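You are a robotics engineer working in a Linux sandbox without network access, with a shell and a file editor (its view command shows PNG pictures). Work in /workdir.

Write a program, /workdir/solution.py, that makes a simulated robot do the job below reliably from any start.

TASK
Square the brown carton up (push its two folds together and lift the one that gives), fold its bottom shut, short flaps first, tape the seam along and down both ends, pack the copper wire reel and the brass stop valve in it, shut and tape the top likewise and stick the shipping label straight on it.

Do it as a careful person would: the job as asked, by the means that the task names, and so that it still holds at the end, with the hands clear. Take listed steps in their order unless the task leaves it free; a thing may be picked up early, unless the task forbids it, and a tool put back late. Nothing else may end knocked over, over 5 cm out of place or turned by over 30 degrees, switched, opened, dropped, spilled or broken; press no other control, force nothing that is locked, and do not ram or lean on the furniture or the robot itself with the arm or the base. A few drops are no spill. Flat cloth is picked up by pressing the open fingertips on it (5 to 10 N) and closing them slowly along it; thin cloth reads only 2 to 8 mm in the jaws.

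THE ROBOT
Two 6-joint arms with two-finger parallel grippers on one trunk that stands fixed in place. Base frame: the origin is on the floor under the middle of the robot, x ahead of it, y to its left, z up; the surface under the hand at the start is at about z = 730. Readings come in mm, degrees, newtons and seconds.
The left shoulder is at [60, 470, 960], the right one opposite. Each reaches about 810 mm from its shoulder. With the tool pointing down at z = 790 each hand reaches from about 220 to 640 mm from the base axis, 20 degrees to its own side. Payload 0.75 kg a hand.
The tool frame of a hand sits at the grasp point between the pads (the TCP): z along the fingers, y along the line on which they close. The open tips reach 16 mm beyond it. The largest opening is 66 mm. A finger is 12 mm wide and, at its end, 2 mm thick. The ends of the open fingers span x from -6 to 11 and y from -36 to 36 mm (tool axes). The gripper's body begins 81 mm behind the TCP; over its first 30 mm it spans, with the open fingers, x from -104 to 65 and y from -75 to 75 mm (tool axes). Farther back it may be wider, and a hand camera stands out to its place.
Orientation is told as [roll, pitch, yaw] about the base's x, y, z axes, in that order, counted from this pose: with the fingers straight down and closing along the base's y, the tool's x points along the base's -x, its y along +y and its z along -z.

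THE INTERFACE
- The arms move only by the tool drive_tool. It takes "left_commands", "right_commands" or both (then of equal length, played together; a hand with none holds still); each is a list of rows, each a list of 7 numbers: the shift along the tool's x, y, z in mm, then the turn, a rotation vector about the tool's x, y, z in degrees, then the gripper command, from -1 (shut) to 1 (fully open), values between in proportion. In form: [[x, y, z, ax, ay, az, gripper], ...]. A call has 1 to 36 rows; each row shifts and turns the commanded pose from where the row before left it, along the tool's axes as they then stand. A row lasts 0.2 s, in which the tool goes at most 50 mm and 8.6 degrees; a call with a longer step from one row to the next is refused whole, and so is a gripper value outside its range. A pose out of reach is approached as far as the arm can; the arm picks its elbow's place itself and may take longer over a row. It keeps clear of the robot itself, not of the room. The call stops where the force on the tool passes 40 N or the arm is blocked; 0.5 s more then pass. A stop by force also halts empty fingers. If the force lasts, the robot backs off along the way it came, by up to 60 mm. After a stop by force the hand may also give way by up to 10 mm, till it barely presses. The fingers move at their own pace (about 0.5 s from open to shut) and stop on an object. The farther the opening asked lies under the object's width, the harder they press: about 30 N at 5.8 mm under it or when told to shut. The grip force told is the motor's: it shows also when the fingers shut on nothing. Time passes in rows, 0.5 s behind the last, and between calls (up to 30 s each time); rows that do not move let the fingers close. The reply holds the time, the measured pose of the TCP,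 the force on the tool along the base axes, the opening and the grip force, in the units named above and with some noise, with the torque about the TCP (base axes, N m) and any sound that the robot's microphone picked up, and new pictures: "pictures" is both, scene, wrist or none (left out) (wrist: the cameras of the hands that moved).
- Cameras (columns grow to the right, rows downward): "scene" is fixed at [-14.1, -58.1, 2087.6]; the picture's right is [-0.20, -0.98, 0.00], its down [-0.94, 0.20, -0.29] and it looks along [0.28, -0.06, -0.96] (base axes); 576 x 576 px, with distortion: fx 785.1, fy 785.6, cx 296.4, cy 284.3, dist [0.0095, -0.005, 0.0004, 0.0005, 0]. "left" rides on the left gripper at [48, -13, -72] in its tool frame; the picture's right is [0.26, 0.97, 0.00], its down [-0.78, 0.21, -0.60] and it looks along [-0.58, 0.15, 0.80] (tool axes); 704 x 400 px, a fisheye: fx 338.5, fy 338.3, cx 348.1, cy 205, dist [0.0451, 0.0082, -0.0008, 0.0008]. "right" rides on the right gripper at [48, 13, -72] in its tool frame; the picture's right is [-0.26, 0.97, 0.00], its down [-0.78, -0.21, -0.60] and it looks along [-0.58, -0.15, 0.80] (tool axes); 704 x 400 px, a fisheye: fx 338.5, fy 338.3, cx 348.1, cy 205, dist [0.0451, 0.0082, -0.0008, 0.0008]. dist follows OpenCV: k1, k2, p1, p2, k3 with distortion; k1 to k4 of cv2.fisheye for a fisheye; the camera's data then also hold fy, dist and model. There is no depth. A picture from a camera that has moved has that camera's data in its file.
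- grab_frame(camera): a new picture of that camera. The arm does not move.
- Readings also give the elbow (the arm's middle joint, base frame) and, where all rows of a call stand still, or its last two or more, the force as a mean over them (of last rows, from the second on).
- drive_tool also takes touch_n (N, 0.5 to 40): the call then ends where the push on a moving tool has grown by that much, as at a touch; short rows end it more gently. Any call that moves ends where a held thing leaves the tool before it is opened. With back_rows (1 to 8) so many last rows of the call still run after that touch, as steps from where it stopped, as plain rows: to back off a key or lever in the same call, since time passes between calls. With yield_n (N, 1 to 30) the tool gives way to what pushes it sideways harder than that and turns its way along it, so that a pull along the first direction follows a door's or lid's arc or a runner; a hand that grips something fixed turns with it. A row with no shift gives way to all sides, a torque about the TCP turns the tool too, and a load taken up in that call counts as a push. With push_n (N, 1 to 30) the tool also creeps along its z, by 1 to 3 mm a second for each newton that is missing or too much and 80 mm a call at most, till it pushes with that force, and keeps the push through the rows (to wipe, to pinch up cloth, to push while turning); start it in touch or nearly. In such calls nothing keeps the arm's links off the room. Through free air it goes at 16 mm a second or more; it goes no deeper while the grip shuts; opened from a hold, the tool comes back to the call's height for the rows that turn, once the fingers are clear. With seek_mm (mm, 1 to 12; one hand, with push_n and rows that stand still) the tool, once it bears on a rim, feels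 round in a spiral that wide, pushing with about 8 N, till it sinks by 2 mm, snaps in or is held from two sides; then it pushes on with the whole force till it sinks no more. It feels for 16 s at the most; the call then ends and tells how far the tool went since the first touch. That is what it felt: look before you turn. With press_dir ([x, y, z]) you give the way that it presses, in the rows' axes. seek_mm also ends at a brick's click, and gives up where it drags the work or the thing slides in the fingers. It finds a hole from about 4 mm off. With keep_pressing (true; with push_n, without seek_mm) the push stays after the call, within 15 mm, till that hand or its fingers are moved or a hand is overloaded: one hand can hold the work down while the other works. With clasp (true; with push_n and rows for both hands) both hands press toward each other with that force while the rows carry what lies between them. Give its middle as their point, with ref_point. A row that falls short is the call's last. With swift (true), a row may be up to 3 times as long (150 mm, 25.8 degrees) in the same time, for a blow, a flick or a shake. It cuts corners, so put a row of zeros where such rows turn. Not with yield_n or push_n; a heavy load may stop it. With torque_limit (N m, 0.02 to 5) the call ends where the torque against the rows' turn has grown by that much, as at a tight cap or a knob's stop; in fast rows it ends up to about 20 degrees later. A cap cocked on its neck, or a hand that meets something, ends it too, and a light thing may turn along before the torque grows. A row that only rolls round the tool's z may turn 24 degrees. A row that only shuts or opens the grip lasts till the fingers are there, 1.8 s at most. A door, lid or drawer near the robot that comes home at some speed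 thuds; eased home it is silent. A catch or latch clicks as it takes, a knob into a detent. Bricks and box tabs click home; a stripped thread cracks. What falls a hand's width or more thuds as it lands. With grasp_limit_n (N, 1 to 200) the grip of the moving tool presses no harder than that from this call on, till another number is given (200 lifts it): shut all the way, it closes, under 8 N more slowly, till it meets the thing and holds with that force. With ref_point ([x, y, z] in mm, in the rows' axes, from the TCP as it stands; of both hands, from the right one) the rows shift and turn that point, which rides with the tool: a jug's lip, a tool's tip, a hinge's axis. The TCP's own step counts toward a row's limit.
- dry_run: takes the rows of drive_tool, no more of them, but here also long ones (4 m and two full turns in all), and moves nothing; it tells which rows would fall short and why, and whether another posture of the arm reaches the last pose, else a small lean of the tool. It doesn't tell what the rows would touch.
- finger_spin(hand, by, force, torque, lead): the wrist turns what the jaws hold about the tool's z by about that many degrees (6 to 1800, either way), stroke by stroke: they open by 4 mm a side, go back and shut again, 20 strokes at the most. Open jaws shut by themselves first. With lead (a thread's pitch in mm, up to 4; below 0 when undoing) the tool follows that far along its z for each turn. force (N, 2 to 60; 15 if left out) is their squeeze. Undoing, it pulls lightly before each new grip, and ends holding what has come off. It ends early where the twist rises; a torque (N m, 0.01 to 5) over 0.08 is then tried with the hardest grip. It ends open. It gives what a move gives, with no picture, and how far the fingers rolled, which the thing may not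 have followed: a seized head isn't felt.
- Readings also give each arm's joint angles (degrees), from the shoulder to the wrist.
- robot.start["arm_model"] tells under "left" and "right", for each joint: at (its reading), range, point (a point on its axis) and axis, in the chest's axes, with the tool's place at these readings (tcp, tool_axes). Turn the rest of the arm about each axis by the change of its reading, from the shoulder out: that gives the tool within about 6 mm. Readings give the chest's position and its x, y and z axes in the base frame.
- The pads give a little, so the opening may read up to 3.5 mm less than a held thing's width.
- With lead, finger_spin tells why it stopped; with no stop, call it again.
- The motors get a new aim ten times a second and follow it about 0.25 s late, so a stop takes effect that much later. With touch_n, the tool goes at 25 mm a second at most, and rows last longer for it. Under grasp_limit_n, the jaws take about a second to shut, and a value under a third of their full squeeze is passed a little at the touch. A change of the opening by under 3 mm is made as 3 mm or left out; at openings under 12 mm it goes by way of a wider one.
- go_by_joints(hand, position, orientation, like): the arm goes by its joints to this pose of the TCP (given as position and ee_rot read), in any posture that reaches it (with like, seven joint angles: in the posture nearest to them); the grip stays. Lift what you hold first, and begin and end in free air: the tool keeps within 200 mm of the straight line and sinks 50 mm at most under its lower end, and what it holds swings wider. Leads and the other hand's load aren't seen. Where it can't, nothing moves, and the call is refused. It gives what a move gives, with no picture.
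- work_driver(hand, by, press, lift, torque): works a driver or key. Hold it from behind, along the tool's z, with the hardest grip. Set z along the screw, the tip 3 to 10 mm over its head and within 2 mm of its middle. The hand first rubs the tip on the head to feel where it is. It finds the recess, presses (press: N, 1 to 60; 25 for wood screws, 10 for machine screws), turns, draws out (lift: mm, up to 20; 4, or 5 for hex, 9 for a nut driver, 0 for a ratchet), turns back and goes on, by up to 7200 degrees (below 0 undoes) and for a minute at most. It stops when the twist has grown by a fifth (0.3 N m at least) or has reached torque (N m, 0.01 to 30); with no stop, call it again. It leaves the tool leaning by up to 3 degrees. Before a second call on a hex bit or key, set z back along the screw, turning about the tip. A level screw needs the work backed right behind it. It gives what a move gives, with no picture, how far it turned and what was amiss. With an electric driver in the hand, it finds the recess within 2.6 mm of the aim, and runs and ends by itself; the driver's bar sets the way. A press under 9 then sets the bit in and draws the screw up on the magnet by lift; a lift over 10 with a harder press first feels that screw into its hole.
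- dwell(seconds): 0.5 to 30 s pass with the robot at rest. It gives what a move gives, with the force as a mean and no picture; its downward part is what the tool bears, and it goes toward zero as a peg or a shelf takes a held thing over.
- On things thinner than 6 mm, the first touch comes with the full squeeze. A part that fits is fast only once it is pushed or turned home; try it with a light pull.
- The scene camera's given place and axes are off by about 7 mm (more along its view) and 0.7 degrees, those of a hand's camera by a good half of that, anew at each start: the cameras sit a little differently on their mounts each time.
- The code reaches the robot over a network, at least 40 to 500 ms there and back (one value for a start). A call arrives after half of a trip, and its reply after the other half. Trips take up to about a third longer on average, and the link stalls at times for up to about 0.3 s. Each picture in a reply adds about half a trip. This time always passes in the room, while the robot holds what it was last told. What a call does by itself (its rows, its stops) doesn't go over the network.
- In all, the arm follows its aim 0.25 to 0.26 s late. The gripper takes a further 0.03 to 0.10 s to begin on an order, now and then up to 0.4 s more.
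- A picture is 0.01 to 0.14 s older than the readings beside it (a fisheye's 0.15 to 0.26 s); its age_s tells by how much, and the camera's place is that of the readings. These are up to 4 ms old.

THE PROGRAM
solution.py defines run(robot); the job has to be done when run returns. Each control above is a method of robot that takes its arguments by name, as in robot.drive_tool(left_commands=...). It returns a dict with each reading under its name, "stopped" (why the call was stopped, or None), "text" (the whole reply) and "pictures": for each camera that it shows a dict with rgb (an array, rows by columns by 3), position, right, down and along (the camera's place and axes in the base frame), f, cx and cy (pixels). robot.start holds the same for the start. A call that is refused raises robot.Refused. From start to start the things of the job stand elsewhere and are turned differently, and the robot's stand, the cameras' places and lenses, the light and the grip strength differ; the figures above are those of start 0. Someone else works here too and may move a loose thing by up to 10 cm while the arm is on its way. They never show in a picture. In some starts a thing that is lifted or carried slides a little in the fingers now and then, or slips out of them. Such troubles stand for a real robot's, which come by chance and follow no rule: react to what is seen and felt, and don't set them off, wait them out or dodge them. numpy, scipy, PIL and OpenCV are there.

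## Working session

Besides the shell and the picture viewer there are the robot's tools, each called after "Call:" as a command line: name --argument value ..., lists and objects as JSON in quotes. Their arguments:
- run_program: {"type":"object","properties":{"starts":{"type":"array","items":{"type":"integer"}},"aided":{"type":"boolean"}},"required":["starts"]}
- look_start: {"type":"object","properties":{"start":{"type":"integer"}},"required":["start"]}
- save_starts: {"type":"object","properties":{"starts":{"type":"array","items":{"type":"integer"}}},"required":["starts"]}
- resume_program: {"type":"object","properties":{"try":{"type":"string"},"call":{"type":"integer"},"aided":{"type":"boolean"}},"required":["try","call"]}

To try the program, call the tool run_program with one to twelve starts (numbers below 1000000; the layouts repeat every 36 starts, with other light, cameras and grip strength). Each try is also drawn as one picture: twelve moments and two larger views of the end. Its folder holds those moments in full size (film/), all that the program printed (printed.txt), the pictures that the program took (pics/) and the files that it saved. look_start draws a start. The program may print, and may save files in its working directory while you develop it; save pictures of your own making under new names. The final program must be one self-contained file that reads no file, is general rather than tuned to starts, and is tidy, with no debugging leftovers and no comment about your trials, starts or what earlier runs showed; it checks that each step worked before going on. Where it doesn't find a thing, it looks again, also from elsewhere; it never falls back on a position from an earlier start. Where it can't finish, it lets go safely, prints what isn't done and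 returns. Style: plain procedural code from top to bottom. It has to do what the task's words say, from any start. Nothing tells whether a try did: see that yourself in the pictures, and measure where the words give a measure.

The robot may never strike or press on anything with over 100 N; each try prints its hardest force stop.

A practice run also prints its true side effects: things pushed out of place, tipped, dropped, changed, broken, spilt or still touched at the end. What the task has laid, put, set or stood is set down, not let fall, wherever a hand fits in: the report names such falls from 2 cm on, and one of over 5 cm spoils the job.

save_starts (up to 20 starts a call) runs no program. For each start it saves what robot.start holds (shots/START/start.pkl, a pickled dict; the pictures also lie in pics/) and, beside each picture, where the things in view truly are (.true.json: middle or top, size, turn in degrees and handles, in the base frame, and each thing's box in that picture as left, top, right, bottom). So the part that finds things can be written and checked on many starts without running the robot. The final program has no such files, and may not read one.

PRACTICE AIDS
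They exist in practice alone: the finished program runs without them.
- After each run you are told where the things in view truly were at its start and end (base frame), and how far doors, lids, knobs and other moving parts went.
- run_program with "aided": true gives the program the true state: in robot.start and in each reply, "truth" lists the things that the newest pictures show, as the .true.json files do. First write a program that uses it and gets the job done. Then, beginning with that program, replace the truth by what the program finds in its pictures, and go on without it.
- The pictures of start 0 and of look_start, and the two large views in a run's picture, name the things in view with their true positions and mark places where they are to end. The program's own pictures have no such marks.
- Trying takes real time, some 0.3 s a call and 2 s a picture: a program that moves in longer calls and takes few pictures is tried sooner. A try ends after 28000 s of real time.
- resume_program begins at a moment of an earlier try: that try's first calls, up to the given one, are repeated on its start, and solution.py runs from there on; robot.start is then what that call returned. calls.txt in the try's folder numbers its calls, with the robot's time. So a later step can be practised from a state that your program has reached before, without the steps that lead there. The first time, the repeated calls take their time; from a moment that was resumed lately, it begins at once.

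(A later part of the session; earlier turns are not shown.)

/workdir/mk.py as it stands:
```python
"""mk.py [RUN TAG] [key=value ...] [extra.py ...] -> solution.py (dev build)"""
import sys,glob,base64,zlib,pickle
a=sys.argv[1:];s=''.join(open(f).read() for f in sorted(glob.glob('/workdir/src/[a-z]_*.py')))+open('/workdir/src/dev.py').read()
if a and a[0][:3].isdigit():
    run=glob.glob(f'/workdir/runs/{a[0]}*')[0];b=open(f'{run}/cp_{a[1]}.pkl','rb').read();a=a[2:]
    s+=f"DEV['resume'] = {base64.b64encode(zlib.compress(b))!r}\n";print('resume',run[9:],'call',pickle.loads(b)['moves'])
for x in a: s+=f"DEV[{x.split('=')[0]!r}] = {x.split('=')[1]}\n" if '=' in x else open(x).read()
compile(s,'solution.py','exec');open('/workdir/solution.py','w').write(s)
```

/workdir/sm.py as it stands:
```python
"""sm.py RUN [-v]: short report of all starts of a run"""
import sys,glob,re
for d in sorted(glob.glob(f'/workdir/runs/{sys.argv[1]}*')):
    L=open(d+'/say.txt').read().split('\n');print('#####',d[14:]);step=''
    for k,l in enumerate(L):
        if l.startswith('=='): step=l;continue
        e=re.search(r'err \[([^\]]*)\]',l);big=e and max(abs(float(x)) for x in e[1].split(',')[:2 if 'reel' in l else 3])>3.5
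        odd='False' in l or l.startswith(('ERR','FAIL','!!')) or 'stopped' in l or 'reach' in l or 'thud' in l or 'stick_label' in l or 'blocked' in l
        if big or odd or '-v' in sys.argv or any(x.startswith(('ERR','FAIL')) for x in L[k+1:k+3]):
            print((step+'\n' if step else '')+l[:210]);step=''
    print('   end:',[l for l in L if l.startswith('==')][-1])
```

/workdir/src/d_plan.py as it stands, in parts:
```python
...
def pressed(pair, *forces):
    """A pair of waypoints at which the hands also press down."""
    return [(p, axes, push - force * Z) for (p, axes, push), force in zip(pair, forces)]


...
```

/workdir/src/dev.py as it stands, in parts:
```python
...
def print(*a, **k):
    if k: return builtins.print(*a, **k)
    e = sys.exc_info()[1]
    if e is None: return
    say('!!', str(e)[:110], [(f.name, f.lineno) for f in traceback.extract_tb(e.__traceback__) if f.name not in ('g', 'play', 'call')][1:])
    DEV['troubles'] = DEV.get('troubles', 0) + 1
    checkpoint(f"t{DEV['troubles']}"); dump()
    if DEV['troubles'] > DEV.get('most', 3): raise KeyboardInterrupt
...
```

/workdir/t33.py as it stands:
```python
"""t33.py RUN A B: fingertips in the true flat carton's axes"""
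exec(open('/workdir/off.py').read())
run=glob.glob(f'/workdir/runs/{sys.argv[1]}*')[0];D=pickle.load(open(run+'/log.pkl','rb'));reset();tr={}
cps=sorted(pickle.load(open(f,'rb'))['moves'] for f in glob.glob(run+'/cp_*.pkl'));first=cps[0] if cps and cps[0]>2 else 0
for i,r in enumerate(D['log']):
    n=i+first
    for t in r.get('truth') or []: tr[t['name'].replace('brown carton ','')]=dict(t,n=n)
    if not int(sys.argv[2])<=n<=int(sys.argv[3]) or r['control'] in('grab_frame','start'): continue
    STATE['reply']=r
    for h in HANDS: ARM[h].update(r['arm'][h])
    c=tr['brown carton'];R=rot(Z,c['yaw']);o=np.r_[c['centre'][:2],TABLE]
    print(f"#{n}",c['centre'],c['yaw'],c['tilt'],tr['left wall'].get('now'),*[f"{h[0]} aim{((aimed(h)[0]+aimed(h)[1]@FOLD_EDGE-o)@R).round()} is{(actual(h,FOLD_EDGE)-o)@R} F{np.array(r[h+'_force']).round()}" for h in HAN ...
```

```bash
cd /workdir
python3 - <<'E'
s=open('/workdir/sm.py').read()
s=s.replace("big=e and max(abs(float(x)) for x in e[1].split(',')[:2 if 'reel' in l else 3])>3.5","v=e and [abs(float(x)) for x in e[1].split(',')];big=e and (max(v[:2])>8.5 or 'reel' not in l and v[2]>(20 if 'valve' in l else 2))")
s=s.replace("odd='False' in l","if 'held thing left' in l and step_no in '27' or l.startswith('!! moved') and (step_no in '279'): continue\n        odd='look_inside' in l and '{}' not in l or 'False' in l")
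s=s.replace("if l.startswith('=='): step=l;continue","if l.startswith('=='):\n            step=l\n            if l.split()[1].isdigit(): step_no=l.split()[1]\n            continue")
s=s.replace("print((step","l=l.replace('np.float64','');print((step")
open('/workdir/sm.py','w').write(s)
E
python3 sm.py 093_start0; python3 mk.py most=2
```

```text
##### 093_start0
== 6 call 205 t666.8
   spot valve [314.  44. -78.] err [3.9, 0.1, 73.2] sc 0.54
   look_inside #265 {'reel': 21, 'valve': -37} [(0.69), (0.73)] true [([422.0, -124.0, 755.0], 5), ([366.0, -163.0, 758.0], 0)]
== 10 call 366 t1138.3
   stick_label #384 [4.0, 0.0, 0.0, 0.0] sc 0.80 true [400.0, -116.0, 835.0] -83.0
   end: == 11 call 385 t1228.9
```

Call:
run_program --starts '[5,6,7,8]' --aided true

```text
start 5: the program ran to its end; ended at 1206 s after 414 calls; force stops 0; side effects: none; picture: runs/094_start5/film.png
truly, at the start (base frame, mm): copper wire reel middle [313.0, 93.0, 749.0], turned 0.0 degrees; brown carton inside top [416.0, -63.0, 808.0], turned -87.0 degrees; brass stop valve middle [496.0, 127.0, 750.0], turned -89.0 degrees; shipping label middle [565.0, 136.0, 805.0], turned -89.0 degrees; brown carton back bottom flap middle [378.0, -214.0, 741.0], turned to 0.0 degrees (shut 90.0, open 0.0); brown carton front bottom flap middle [372.0, -65.0, 732.0], turned to 0.0 degrees (shut 90.0, open 0.0); brown carton back wall middle [467.0, -211.0, 741.0], turned to 178.0 degrees (shut 90.0, open 0.0); brown carton left bottom flap middle [374.0, -29.0, 738.0], turned to 0.0 degrees (shut 90.0, open 0.0); brown carton left wall middle [459.0, -26.0, 738.0], turned to 2.0 degrees (shut 90.0, open 0.0); brown carton back top flap middle [556.0, -207.0, 741.0],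 turned to 0.0 degrees (shut 90.0, open 0.0); brown carton front top flap middle [549.0, -57.0, 732.0], turned to 0.0 degrees (shut 90.0, open 0.0); brown carton left top flap middle [544.0, -22.0, 738.0], turned to 0.0 degrees (shut 90.0, open 0.0); label feeder middle [591.0, 137.0, 767.0], turned -89.0 degrees; terminal block middle [357.0, 333.0, 748.0], turned -90.0 degrees; carton leaflet middle [767.0, -192.0, 863.0], turned -86.0 degrees; red tape gun middle [463.0, -476.0, 759.0], turned 7.0 degrees
truly, at the end (base frame, mm): brown carton middle [386.0, -74.0, 782.0], turned 7.0 degrees; shipping label middle [395.0, -119.0, 835.0], turned -83.0 degrees; thumb nut middle [419.0, 430.0, 747.0], turned 90.0 degrees; thumb nut middle [357.0, 430.0, 747.0], turned 90.0 degrees; ball bearing middle [419.0, 485.0, 745.0], turned -90.0 degrees; ball bearing middle [357.0, 485.0, 745.0], turned -90.0 degrees; red tape gun middle [474.0, -470.0, 759.0], turned 8.0 degrees; thumb nut middle [481.0, 430.0, 747.0], turned 90.0 degrees; shaft cap middle [419.0, 375.0, 746.0], turned -90.0 degrees; shaft sleeve middle [481.0, 485.0, 745.0], turned -90.0 degrees; motor parts board middle [450.0, 402.0, 735.0], turned -90.0 degrees; capacitor middle [543.0, 375.0, 766.0], turned -90.0 degrees; terminal block middle [357.0, 333.0, 748.0], turned -90.0 degrees; terminal cover middle [481.0, 336.0, 751.0], turned -90.0 degrees; thumb nut middle [543.0, 430.0, 747.0], turned 90.0 degrees; dust collar middle [543.0, 485.0, 744.0], turned -90.0 degrees
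truly, parts that move: brown carton back bottom flap turns from 90 (shut) to 0 (open) degrees: 0 at the start, 0 to 90.6 on the way, 90 at the end; brown carton front bottom flap turns from 90 (shut) to 0 (open) degrees: 0 at the start, -1.5 to 90.4 on the way, 90 at the end; brown carton back wall turns from 90 (shut) to 0 (open) degrees: 178 at the start, 45 to 178 on the way, 88.4 at the end; brown carton left bottom flap turns from 90 (shut) to 0 (open) degrees: 0 at the start, 0 to 152.8 on the way, 89.7 at the end; brown carton left wall turns from 90 (shut) to 0 (open) degrees: 2 at the start, 2 to 135 on the way, 91.6 at the end; brown carton back top flap turns from 90 (shut) to 0 (open) degrees: 0 at the start, -55.5 to 90.7 on the way, 90.1 at the end; brown carton front top flap turns from 90 (shut) to 0 (open) degrees: 0 at the start, -52.9 to 90.4 on the way, 90.3 at the end; brown carton left top flap turns from 90 (shut) to 0 (open) degrees: 0 at the start, 0 to 146.4 on the way, 90.4 at the end

start 6: the program ran to its end; ended at 1266 s after 448 calls; force stops 1, the hardest at 40 N; side effects: none; picture: runs/094_start6/film.png
truly, at the start (base frame, mm): brown carton middle [420.0, -130.0, 732.0], turned -90.0 degrees; copper wire reel middle [311.0, 153.0, 749.0], turned -101.0 degrees; brown carton inside top [375.0, -130.0, 808.0], turned -90.0 degrees; brass stop valve middle [399.0, 22.0, 750.0], turned -178.0 degrees; shipping label middle [515.0, 105.0, 805.0], turned -90.0 degrees; brown carton front bottom flap middle [331.0, -130.0, 732.0], turned to 0.0 degrees (shut 90.0, open 0.0); brown carton back wall middle [420.0, -280.0, 741.0], turned to 178.0 degrees (shut 90.0, open 0.0); brown carton back bottom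 flap middle [331.0, -280.0, 741.0], turned to 0.0 degrees (shut 90.0, open 0.0); brown carton left bottom flap middle [335.0, -95.0, 738.0], turned to 0.0 degrees (shut 90.0, open 0.0); brown carton left wall middle [420.0, -95.0, 738.0], turned to 2.0 degrees (shut 90.0, open 0.0); brown carton front top flap middle [509.0, -130.0, 732.0], turned to 0.0 degrees (shut 90.0, open 0.0); brown carton left top flap middle [505.0, -95.0, 738.0], turned to 0.0 degrees (shut 90.0, open 0.0); brown carton back top flap middle [509.0, -280.0, 741.0], turned to 0.0 degrees (shut 90.0, open 0.0); label feeder middle [541.0, 105.0, 767.0], turned -90.0 degrees; terminal block middle [357.0, 283.0, 748.0], turned -90.0 degrees; terminal cover middle [481.0, 286.0, 751.0], turned -90.0 degrees
truly, at the end (base frame, mm): brown carton middle [418.0, -43.0, 782.0], turned 4.0 degrees; shipping label middle [426.0, -89.0, 835.0], turned -86.0 degrees; red tape gun middle [464.0, -500.0, 759.0], turned 6.0 degrees; ball bearing middle [419.0, 435.0, 745.0], turned -90.0 degrees; ball bearing middle [357.0, 435.0, 745.0], turned -90.0 degrees; thumb nut middle [419.0, 380.0, 747.0], turned 90.0 degrees; thumb nut middle [357.0, 380.0, 747.0], turned 90.0 degrees; shaft sleeve middle [481.0, 435.0, 745.0], turned -90.0 degrees; thumb nut middle [481.0, 380.0, 747.0], turned 90.0 degrees; shaft cap middle [419.0, 325.0, 746.0], turned -90.0 degrees; motor foot middle [460.0, 595.0, 786.0], turned -90.0 degrees; dust collar middle [543.0, 435.0, 744.0], turned -90.0 degrees; motor parts board middle [450.0, 352.0, 735.0], turned -90.0 degrees; thumb nut middle [543.0, 380.0, 747.0], turned 90.0 degrees; capacitor middle [543.0, 325.0, 766.0], turned -90.0 degrees; terminal block middle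 [357.0, 283.0, 748.0], turned -90.0 degrees
truly, parts that move: brown carton front bottom flap turns from 90 (shut) to 0 (open) degrees: 0 at the start, -1.5 to 90.4 on the way, 90 at the end; brown carton back wall turns from 90 (shut) to 0 (open) degrees: 178 at the start, 45 to 178 on the way, 92 at the end; brown carton back bottom flap turns from 90 (shut) to 0 (open) degrees: 0 at the start, 0 to 90.4 on the way, 90 at the end; brown carton left bottom flap turns from 90 (shut) to 0 (open) degrees: 0 at the start, 0 to 147.5 on the way, 89.7 at the end; brown carton left wall turns from 90 (shut) to 0 (open) degrees: 2 at the start, 2 to 135 on the way, 88 at the end; brown carton front top flap turns from 90 (shut) to 0 (open) degrees: 0 at the start, -50.3 to 90.3 on the way, 90.3 at the end; brown carton left top flap turns from 90 (shut) to 0 (open) degrees: 0 at the start, 0 to 147.5 on the way, 90 at the end; brown carton back top flap turns from 90 (shut) to 0 (open) degrees: 0 at the start, -56.5 to 90.6 on the way, 90 at the end

start 7: the program ran to its end; ended at 1161 s after 521 calls; force stops 0; side effects: none; picture: runs/094_start7/film.png
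truly, at the start (base frame, mm): brown carton middle [386.0, -125.0, 732.0], turned -81.0 degrees; copper wire reel middle [379.0, 207.0, 749.0], turned -118.0 degrees; brown carton inside top [342.0, -133.0, 808.0], turned -81.0 degrees; brass stop valve middle [290.0, 126.0, 750.0], turned 115.0 degrees; shipping label middle [532.0, 183.0, 805.0], turned -94.0 degrees; brown carton left bottom flap middle [296.0, -105.0, 738.0], turned to 0.0 degrees (shut 90.0, open 0.0); brown carton front bottom flap middle [298.0, -140.0, 732.0], turned to 0.0 degrees (shut 90.0, open 0.0); brown carton left wall middle [380.0, -91.0, 738.0], turned to 2.0 degrees (shut 90.0, open 0.0); brown carton back bottom flap middle [323.0, -288.0, 741.0], turned to 0.0 degrees (shut 90.0, open 0.0); brown carton back wall middle [411.0, -273.0, 741.0], turned to 178.0 degrees (shut 90.0, open 0.0); terminal block middle [357.0, 333.0, 748.0], turned -90.0 degrees; brown carton left top flap middle [464.0, -77.0, 738.0], turned to 0.0 degrees (shut 90.0, open 0.0); brown carton front top flap middle [474.0, -111.0, 732.0], turned to 0.0 degrees (shut 90.0, open 0.0); brown carton back top flap middle [498.0, -259.0, 741.0], turned to 0.0 degrees (shut 90.0, open 0.0); label feeder middle [558.0, 181.0, 767.0], turned -94.0 degrees; terminal cover middle [481.0, 336.0, 751.0], turned -90.0 degrees
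truly, at the end (base frame, mm): brown carton middle [398.0, -64.0, 782.0], turned 5.0 degrees; copper wire reel middle [469.0, -151.0, 764.0], turned -111.0 degrees; brown carton inside top [405.0, -140.0, 738.0], turned 5.0 degrees; brass stop valve middle [403.0, -134.0, 750.0], turned 108.0 degrees; shipping label middle [532.0, 183.0, 805.0], turned -94.0 degrees; brown carton front top flap middle [397.0, -47.0, 867.0], turned to -25.4 degrees (shut 90.0, open 0.0); brown carton right top flap middle [514.0, -131.0, 867.0], turned to 0.5 degrees (shut 90.0, open 0.0); brown carton left top flap middle [291.0, -150.0, 867.0], turned to 0.0 degrees (shut 90.0, open 0.0); brown carton back top flap middle [409.0, -235.0, 867.0], turned to -27.3 degrees (shut 90.0, open 0.0); brown carton right wall middle [514.0, -131.0, 782.0], turned to 91.5 degrees (shut 90.0, open 0.0); brown carton left wall middle [291.0, -150.0, 782.0], turned to 91.5 degrees (shut 90.0, open 0.0); brown carton front bottom flap middle [401.0, -102.0, 732.0], turned to 90.2 degrees (shut 90.0, open 0.0); brown carton back wall middle [407.0, -217.0, 782.0], turned to 88.5 degrees (shut 90.0, open 0.0); brown carton right bottom flap middle [476.0, -133.0, 736.0], turned to 89.9 degrees (shut 90.0, open 0.0); brown carton left bottom flap middle [329.0, -148.0, 736.0], turned to 89.9 degrees (shut 90.0, open 0.0); brown carton back bottom flap middle [404.0, -179.0, 732.0], turned to 90.1 degrees (shut 90.0, open 0.0)
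truly, parts that move: brown carton left bottom flap turns from 90 (shut) to 0 (open) degrees: 0 at the start, 0 to 151.7 on the way, 89.9 at the end; brown carton front bottom flap turns from 90 (shut) to 0 (open) degrees: 0 at the start, -1.5 to 90.4 on the way, 90.2 at the end; brown carton left wall turns from 90 (shut) to 0 (open) degrees: 2 at the start, 2 to 135 on the way, 91.5 at the end; brown carton back bottom flap turns from 90 (shut) to 0 (open) degrees: 0 at the start, 0 to 90.5 on the way, 90.1 at the end; brown carton back wall turns from 90 (shut) to 0 (open) degrees: 178 at the start, 45 to 178 on the way, 88.5 at the end; brown carton left top flap turns from 90 (shut) to 0 (open) degrees: 0 at the start, 0 to 0 on the way, 0 at the end; brown carton front top flap turns from 90 (shut) to 0 (open) degrees: 0 at the start, -50.8 to 2.6 on the way, -25.4 at the end; brown carton back top flap turns from 90 (shut) to 0 (open) degrees: 0 at the start, -54.3 to 6.2 on the way, -27.3 at the end

start 8: the program ran to its end; ended at 1017 s after 394 calls; force stops 0; side effects: none; picture: runs/094_start8/film.png
truly, at the start (base frame, mm): brown carton middle [493.0, -123.0, 732.0], turned -104.0 degrees; copper wire reel middle [417.0, 96.0, 749.0], turned -7.0 degrees; brown carton inside top [450.0, -112.0, 808.0], turned -104.0 degrees; brass stop valve middle [327.0, 80.0, 750.0], turned -10.0 degrees; shipping label middle [544.0, 120.0, 805.0], turned -95.0 degrees; brown carton back bottom flap middle [370.0, -246.0, 741.0], turned to 0.0 degrees (shut 90.0, open 0.0); brown carton front bottom flap middle [407.0, -101.0, 732.0], turned to 0.0 degrees (shut 90.0, open 0.0); terminal block middle [407.0, 283.0, 748.0],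 turned -90.0 degrees; brown carton left bottom flap middle [419.0, -68.0, 738.0], turned to 0.0 degrees (shut 90.0, open 0.0); brown carton back wall middle [456.0, -268.0, 741.0], turned to 178.0 degrees (shut 90.0, open 0.0); brown carton left wall middle [501.0, -89.0, 738.0], turned to 2.0 degrees (shut 90.0, open 0.0); label feeder middle [570.0, 118.0, 767.0], turned -95.0 degrees; shaft cap middle [469.0, 325.0, 746.0], turned -90.0 degrees; terminal cover middle [531.0, 286.0, 751.0], turned -90.0 degrees; thumb nut middle [407.0, 380.0, 747.0], turned 90.0 degrees; thumb nut middle [469.0, 380.0, 747.0], turned 90.0 degrees
truly, at the end (base frame, mm): brown carton middle [394.0, -62.0, 782.0], turned 6.0 degrees; copper wire reel middle [426.0, -144.0, 765.0], turned -99.0 degrees; brown carton inside top [403.0, -138.0, 738.0], turned 6.0 degrees; brass stop valve middle [386.0, -118.0, 750.0], turned 105.0 degrees; shipping label middle [544.0, 120.0, 805.0], turned -95.0 degrees; brown carton back top flap middle [411.0, -233.0, 867.0], turned to -28.5 degrees (shut 90.0, open 0.0); brown carton front top flap middle [393.0, -47.0, 868.0], turned to -24.4 degrees (shut 90.0, open 0.0); brown carton right top flap middle [513.0, -126.0, 867.0], turned to 0.4 degrees (shut 90.0, open 0.0); brown carton left top flap middle [291.0, -151.0, 867.0], turned to 0.0 degrees (shut 90.0, open 0.0); brown carton back wall middle [409.0, -215.0, 782.0], turned to 89.0 degrees (shut 90.0, open 0.0); brown carton right wall middle [513.0, -126.0, 782.0], turned to 91.0 degrees (shut 90.0, open 0.0); brown carton left wall middle [291.0, -151.0, 782.0], turned to 91.0 degrees (shut 90.0, open 0.0); brown carton back bottom flap middle [405.0, -177.0, 732.0], turned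 to 90.1 degrees (shut 90.0, open 0.0); brown carton front bottom flap middle [399.0, -100.0, 732.0], turned to 90.3 degrees (shut 90.0, open 0.0); brown carton right bottom flap middle [475.0, -130.0, 736.0], turned to 89.9 degrees (shut 90.0, open 0.0); brown carton left bottom flap middle [329.0, -148.0, 736.0], turned to 89.9 degrees (shut 90.0, open 0.0)
truly, parts that move: brown carton back bottom flap turns from 90 (shut) to 0 (open) degrees: 0 at the start, 0 to 90.7 on the way, 90.1 at the end; brown carton front bottom flap turns from 90 (shut) to 0 (open) degrees: 0 at the start, -1.5 to 90.5 on the way, 90.3 at the end; brown carton left bottom flap turns from 90 (shut) to 0 (open) degrees: 0 at the start, 0 to 149.6 on the way, 89.9 at the end; brown carton back wall turns from 90 (shut) to 0 (open) degrees: 178 at the start, 45 to 178 on the way, 89 at the end; brown carton left wall turns from 90 (shut) to 0 (open) degrees: 2 at the start, 2 to 135 on the way, 91 at the end; brown carton back top flap turns from 90 (shut) to 0 (open) degrees: 0 at the start, -56.5 to 7.5 on the way, -28.5 at the end; brown carton front top flap turns from 90 (shut) to 0 (open) degrees: 0 at the start, -49.3 to 1.9 on the way, -24.4 at the end; brown carton left top flap turns from 90 (shut) to 0 (open) degrees: 0 at the start, 0 to 0 on the way, 0 at the end
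```

```bash
cd /workdir; python3 sm.py 094 | cut -c1-200; grep -hE "tape_shown" runs/094*/say.txt | cut -c1-130
```

```text
##### 094_start5
== 6 call 193 t576.3
   look_inside #211 {'reel': [23.0, 12.0, 5]} [(0.69), (0.07)] true [([424.0, -128.0, 755.0], 5), ([496.0, 127.0, 750.0], 0)]
!! moved #220 shipping label [565.0, 136.0, 805.0] -89.0 -> [568.0, 136.0, 817.0] -89.0 tilt 0 hand 87
!! moved #221 shipping label [568.0, 136.0, 817.0] -89.0 -> [565.0, 136.0, 805.0] -89.0 tilt 0 hand 261
!! moved #230 brass stop valve [313.0, 61.0, 750.0] -158.0 -> [392.0, 18.0, 750.0] -156.0 tilt 0 hand 105
!! the right hand cannot get at the valve [('pack', 1826), ('pick', 1782), ('hover_over', 1643), ('way_for', 1778)]
== t1 call 232 t671.4
   look_inside #270 {'reel': [23.0, 11.0, 5]} [(0.7), (0.09)] true [([424.0, -128.0, 755.0], 5), ([392.0, 18.0, 750.0], 0)]
   look_inside #300 {'valve': [-31.0, -23.0, 113], 'reel': [23.0, 11.0, 5]} [(0.7), (0.76)] true [([424.0, -128.0, 755.0], 5), ([370.0, -166.0, 757.0], 5)]
== 10 call 397 t1122.0
   stick_label #413 [3.5, 8.0, 0.0, 1.1] sc 0.82 true [395.0, -119.0, 835.0] -83.0
   end: == 11 call 414 t1205.8
##### 094_start6
== 1 call 33 t66.0
   #69 t180.1 stopped in row 7 (right hand): the force on the tool passed its limit at 40 N (the readings are from after the stop); th 
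!! a move was cut short (stopped in row 7 (right hand): the force on the tool passed its limit at 40 N (the readi [('erect', 1877), ('square_up', 1552), ('go', 281)]
== 6 call 269 t739.4
   look_inside #287 {'valve': [-27.0, -23.0, 69]} [(0.19), (0.85)] true [([311.0, 153.0, 749.0], 0), ([379.0, -166.0, 756.0], 4)]
   look_inside #317 {'valve': [-29.0, -25.0, -118], 'reel': [18.0, -25.0, 6]} [(0.69), (0.84)] true [([426.0, -162.0, 755.0], 5), ([377.0, -167.0, 757.0], 4)]
== 10 call 431 t1184.7
   seen True [421.6, -129.8] yaw 4.9 sh 0 fl [90. 90. 90. 90.] sc 0.27 err [-3.4, -10.3, 0.9] true sh 1 [90. 90. 90. 90.] z52
   stick_label #447 [3.5, 8.5, 0.0, -1.1] sc 0.81 true [426.0, -89.0, 835.0] -86.0
   end: == 11 call 448 t1266.3
##### 094_start7
== 6 call 191 t546.1
!! moved #198 brass stop valve [290.0, 126.0, 750.0] 115.0 -> [382.0, 118.0, 750.0] 125.0 tilt 0 hand 109
   spot valve [366. 122. 129.] err [-16.0, 4.4, 3.6] sc 0.59
!! moved #228 brass stop valve [382.0, -141.0, 758.0] 106.0 -> [406.0, -135.0, 750.0] 104.0 tilt 91 hand 38
   look_inside #231 {'valve': [3.0, 5.0, 104]} [(0.14), (0.42)] true [([379.0, 207.0, 749.0], 0), ([406.0, -135.0, 750.0], 91)]
!! moved #258 copper wire reel [439.0, -136.0, 782.0] -141.0 -> [469.0, -151.0, 764.0] -111.0 tilt 90 hand 48
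   look_inside #265 {'valve': [66.0, -25.0, 50]} [(0.25), (0.44)] true [([469.0, -151.0, 764.0], 90), ([403.0, -134.0, 750.0], 91)]
!! the reel is not in the carton [('pack', 1829)]
== t1 call 265 t714.4
   look_inside #307 {'valve': [64.0, -25.0, 49]} [(0.26), (0.46)] true [([469.0, -151.0, 764.0], 90), ([403.0, -134.0, 750.0], 91)]
   spot reel False  sc 0.26
   spot reel False  sc 0.26
   spot reel False  sc 0.27
!! the reel is nowhere to be seen [('pack', 1822), ('find', 1351)]
== t2 call 395 t938.0
   look_inside #435 {'valve': [63.0, -24.0, 47]} [(0.29), (0.45)] true [([469.0, -151.0, 764.0], 90), ([403.0, -134.0, 750.0], 91)]
   spot reel False  sc 0.28
   spot reel False  sc 0.26
   spot reel False  sc 0.28
!! the reel is nowhere to be seen [('pack', 1822), ('find', 1351)]
== t3 call 521 t1160.5
ERR KeyboardInterrupt() [('accomplish', 1930), ('print', 2047)]
   end: == err call 521 t1160.5
##### 094_start8
== 1 call 33 t60.5
   spot flat carton False  sc 0.32
   spot flat carton False  sc 0.31
!! the carton would not slide to where there is room [('erect', 1876), ('make_room', 1540)]
== 6 call 279 t780.5
!! moved #295 brass stop valve [369.0, -124.0, 757.0] 107.0 -> [399.0, -117.0, 750.0] 101.0 tilt 91 hand 243
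   look_inside #299 {'valve': [-1.0, 24.0, 101]} [(0.12), (0.44)] true [([417.0, 96.0, 749.0], 0), ([399.0, -117.0, 750.0], 91)]
!! moved #318 copper wire reel [318.0, 56.0, 749.0] 29.0 -> [349.0, 0.0, 749.0] 30.0 tilt 0 hand 81
!! the right hand cannot get at the reel [('pack', 1826), ('pick', 1782), ('hover_over', 1643), ('way_for', 1778)]
== t2 call 320 t867.0
   look_inside #360 {'valve': [-3.0, 22.0, -76]} [(0.12), (0.45)] true [([349.0, 0.0, 749.0], 0), ([399.0, -117.0, 750.0], 91)]
   look_inside #394 {'valve': [-7.0, 26.0, -41]} [(0.41), (0.42)] true [([426.0, -144.0, 765.0], 41), ([386.0, -118.0, 750.0], 91)]
!! the reel is not in the carton [('pack', 1829)]
== t3 call 394 t1016.5
ERR KeyboardInterrupt() [('accomplish', 1930), ('print', 2047)]
   end: == err call 394 t1016.5
   tape_shown #167 [76. 72. 71. 66. 60. 58. 48. 42. 35. 29. 25. 24. 23. 20. 19. 28. 35. 77. 74. 74. 77. 68. 70.]
   tape_shown #387 [68. 65. 62. 51. 46. 41. 37. 32. 31. 27. 24. 25. 22. 27. 28. 31. 30. 72. 72. 73. 73. 68. 71.]
   tape_shown #237 [78. 83. 88. 85. 86. 83. 80. 78. 77. 74. 72. 69. 75. 62. 72. 74. 81. 66. 57. 58. 86. 85. 84.]
   tape_shown #421 [73. 74. 85. 86. 85. 83. 82. 79. 78. 73. 70. 67. 65. 61. 61. 60. 67. 63. 56. 52. 14. 87. 87.]
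   tape_shown #164 [79. 76. 79. 77. 74. 73. 69. 63. 60. 59. 55. 50. 52. 56. 61. 67. 72. 40. 47. 44. 81. 70. 70.]
   tape_shown #252 [80. 79. 78. 72. 73. 71. 67. 64. 62. 58. 54. 60. 68. 70. 75. 78. 78. 65. 60. 55. 78. 72. 70.]
```

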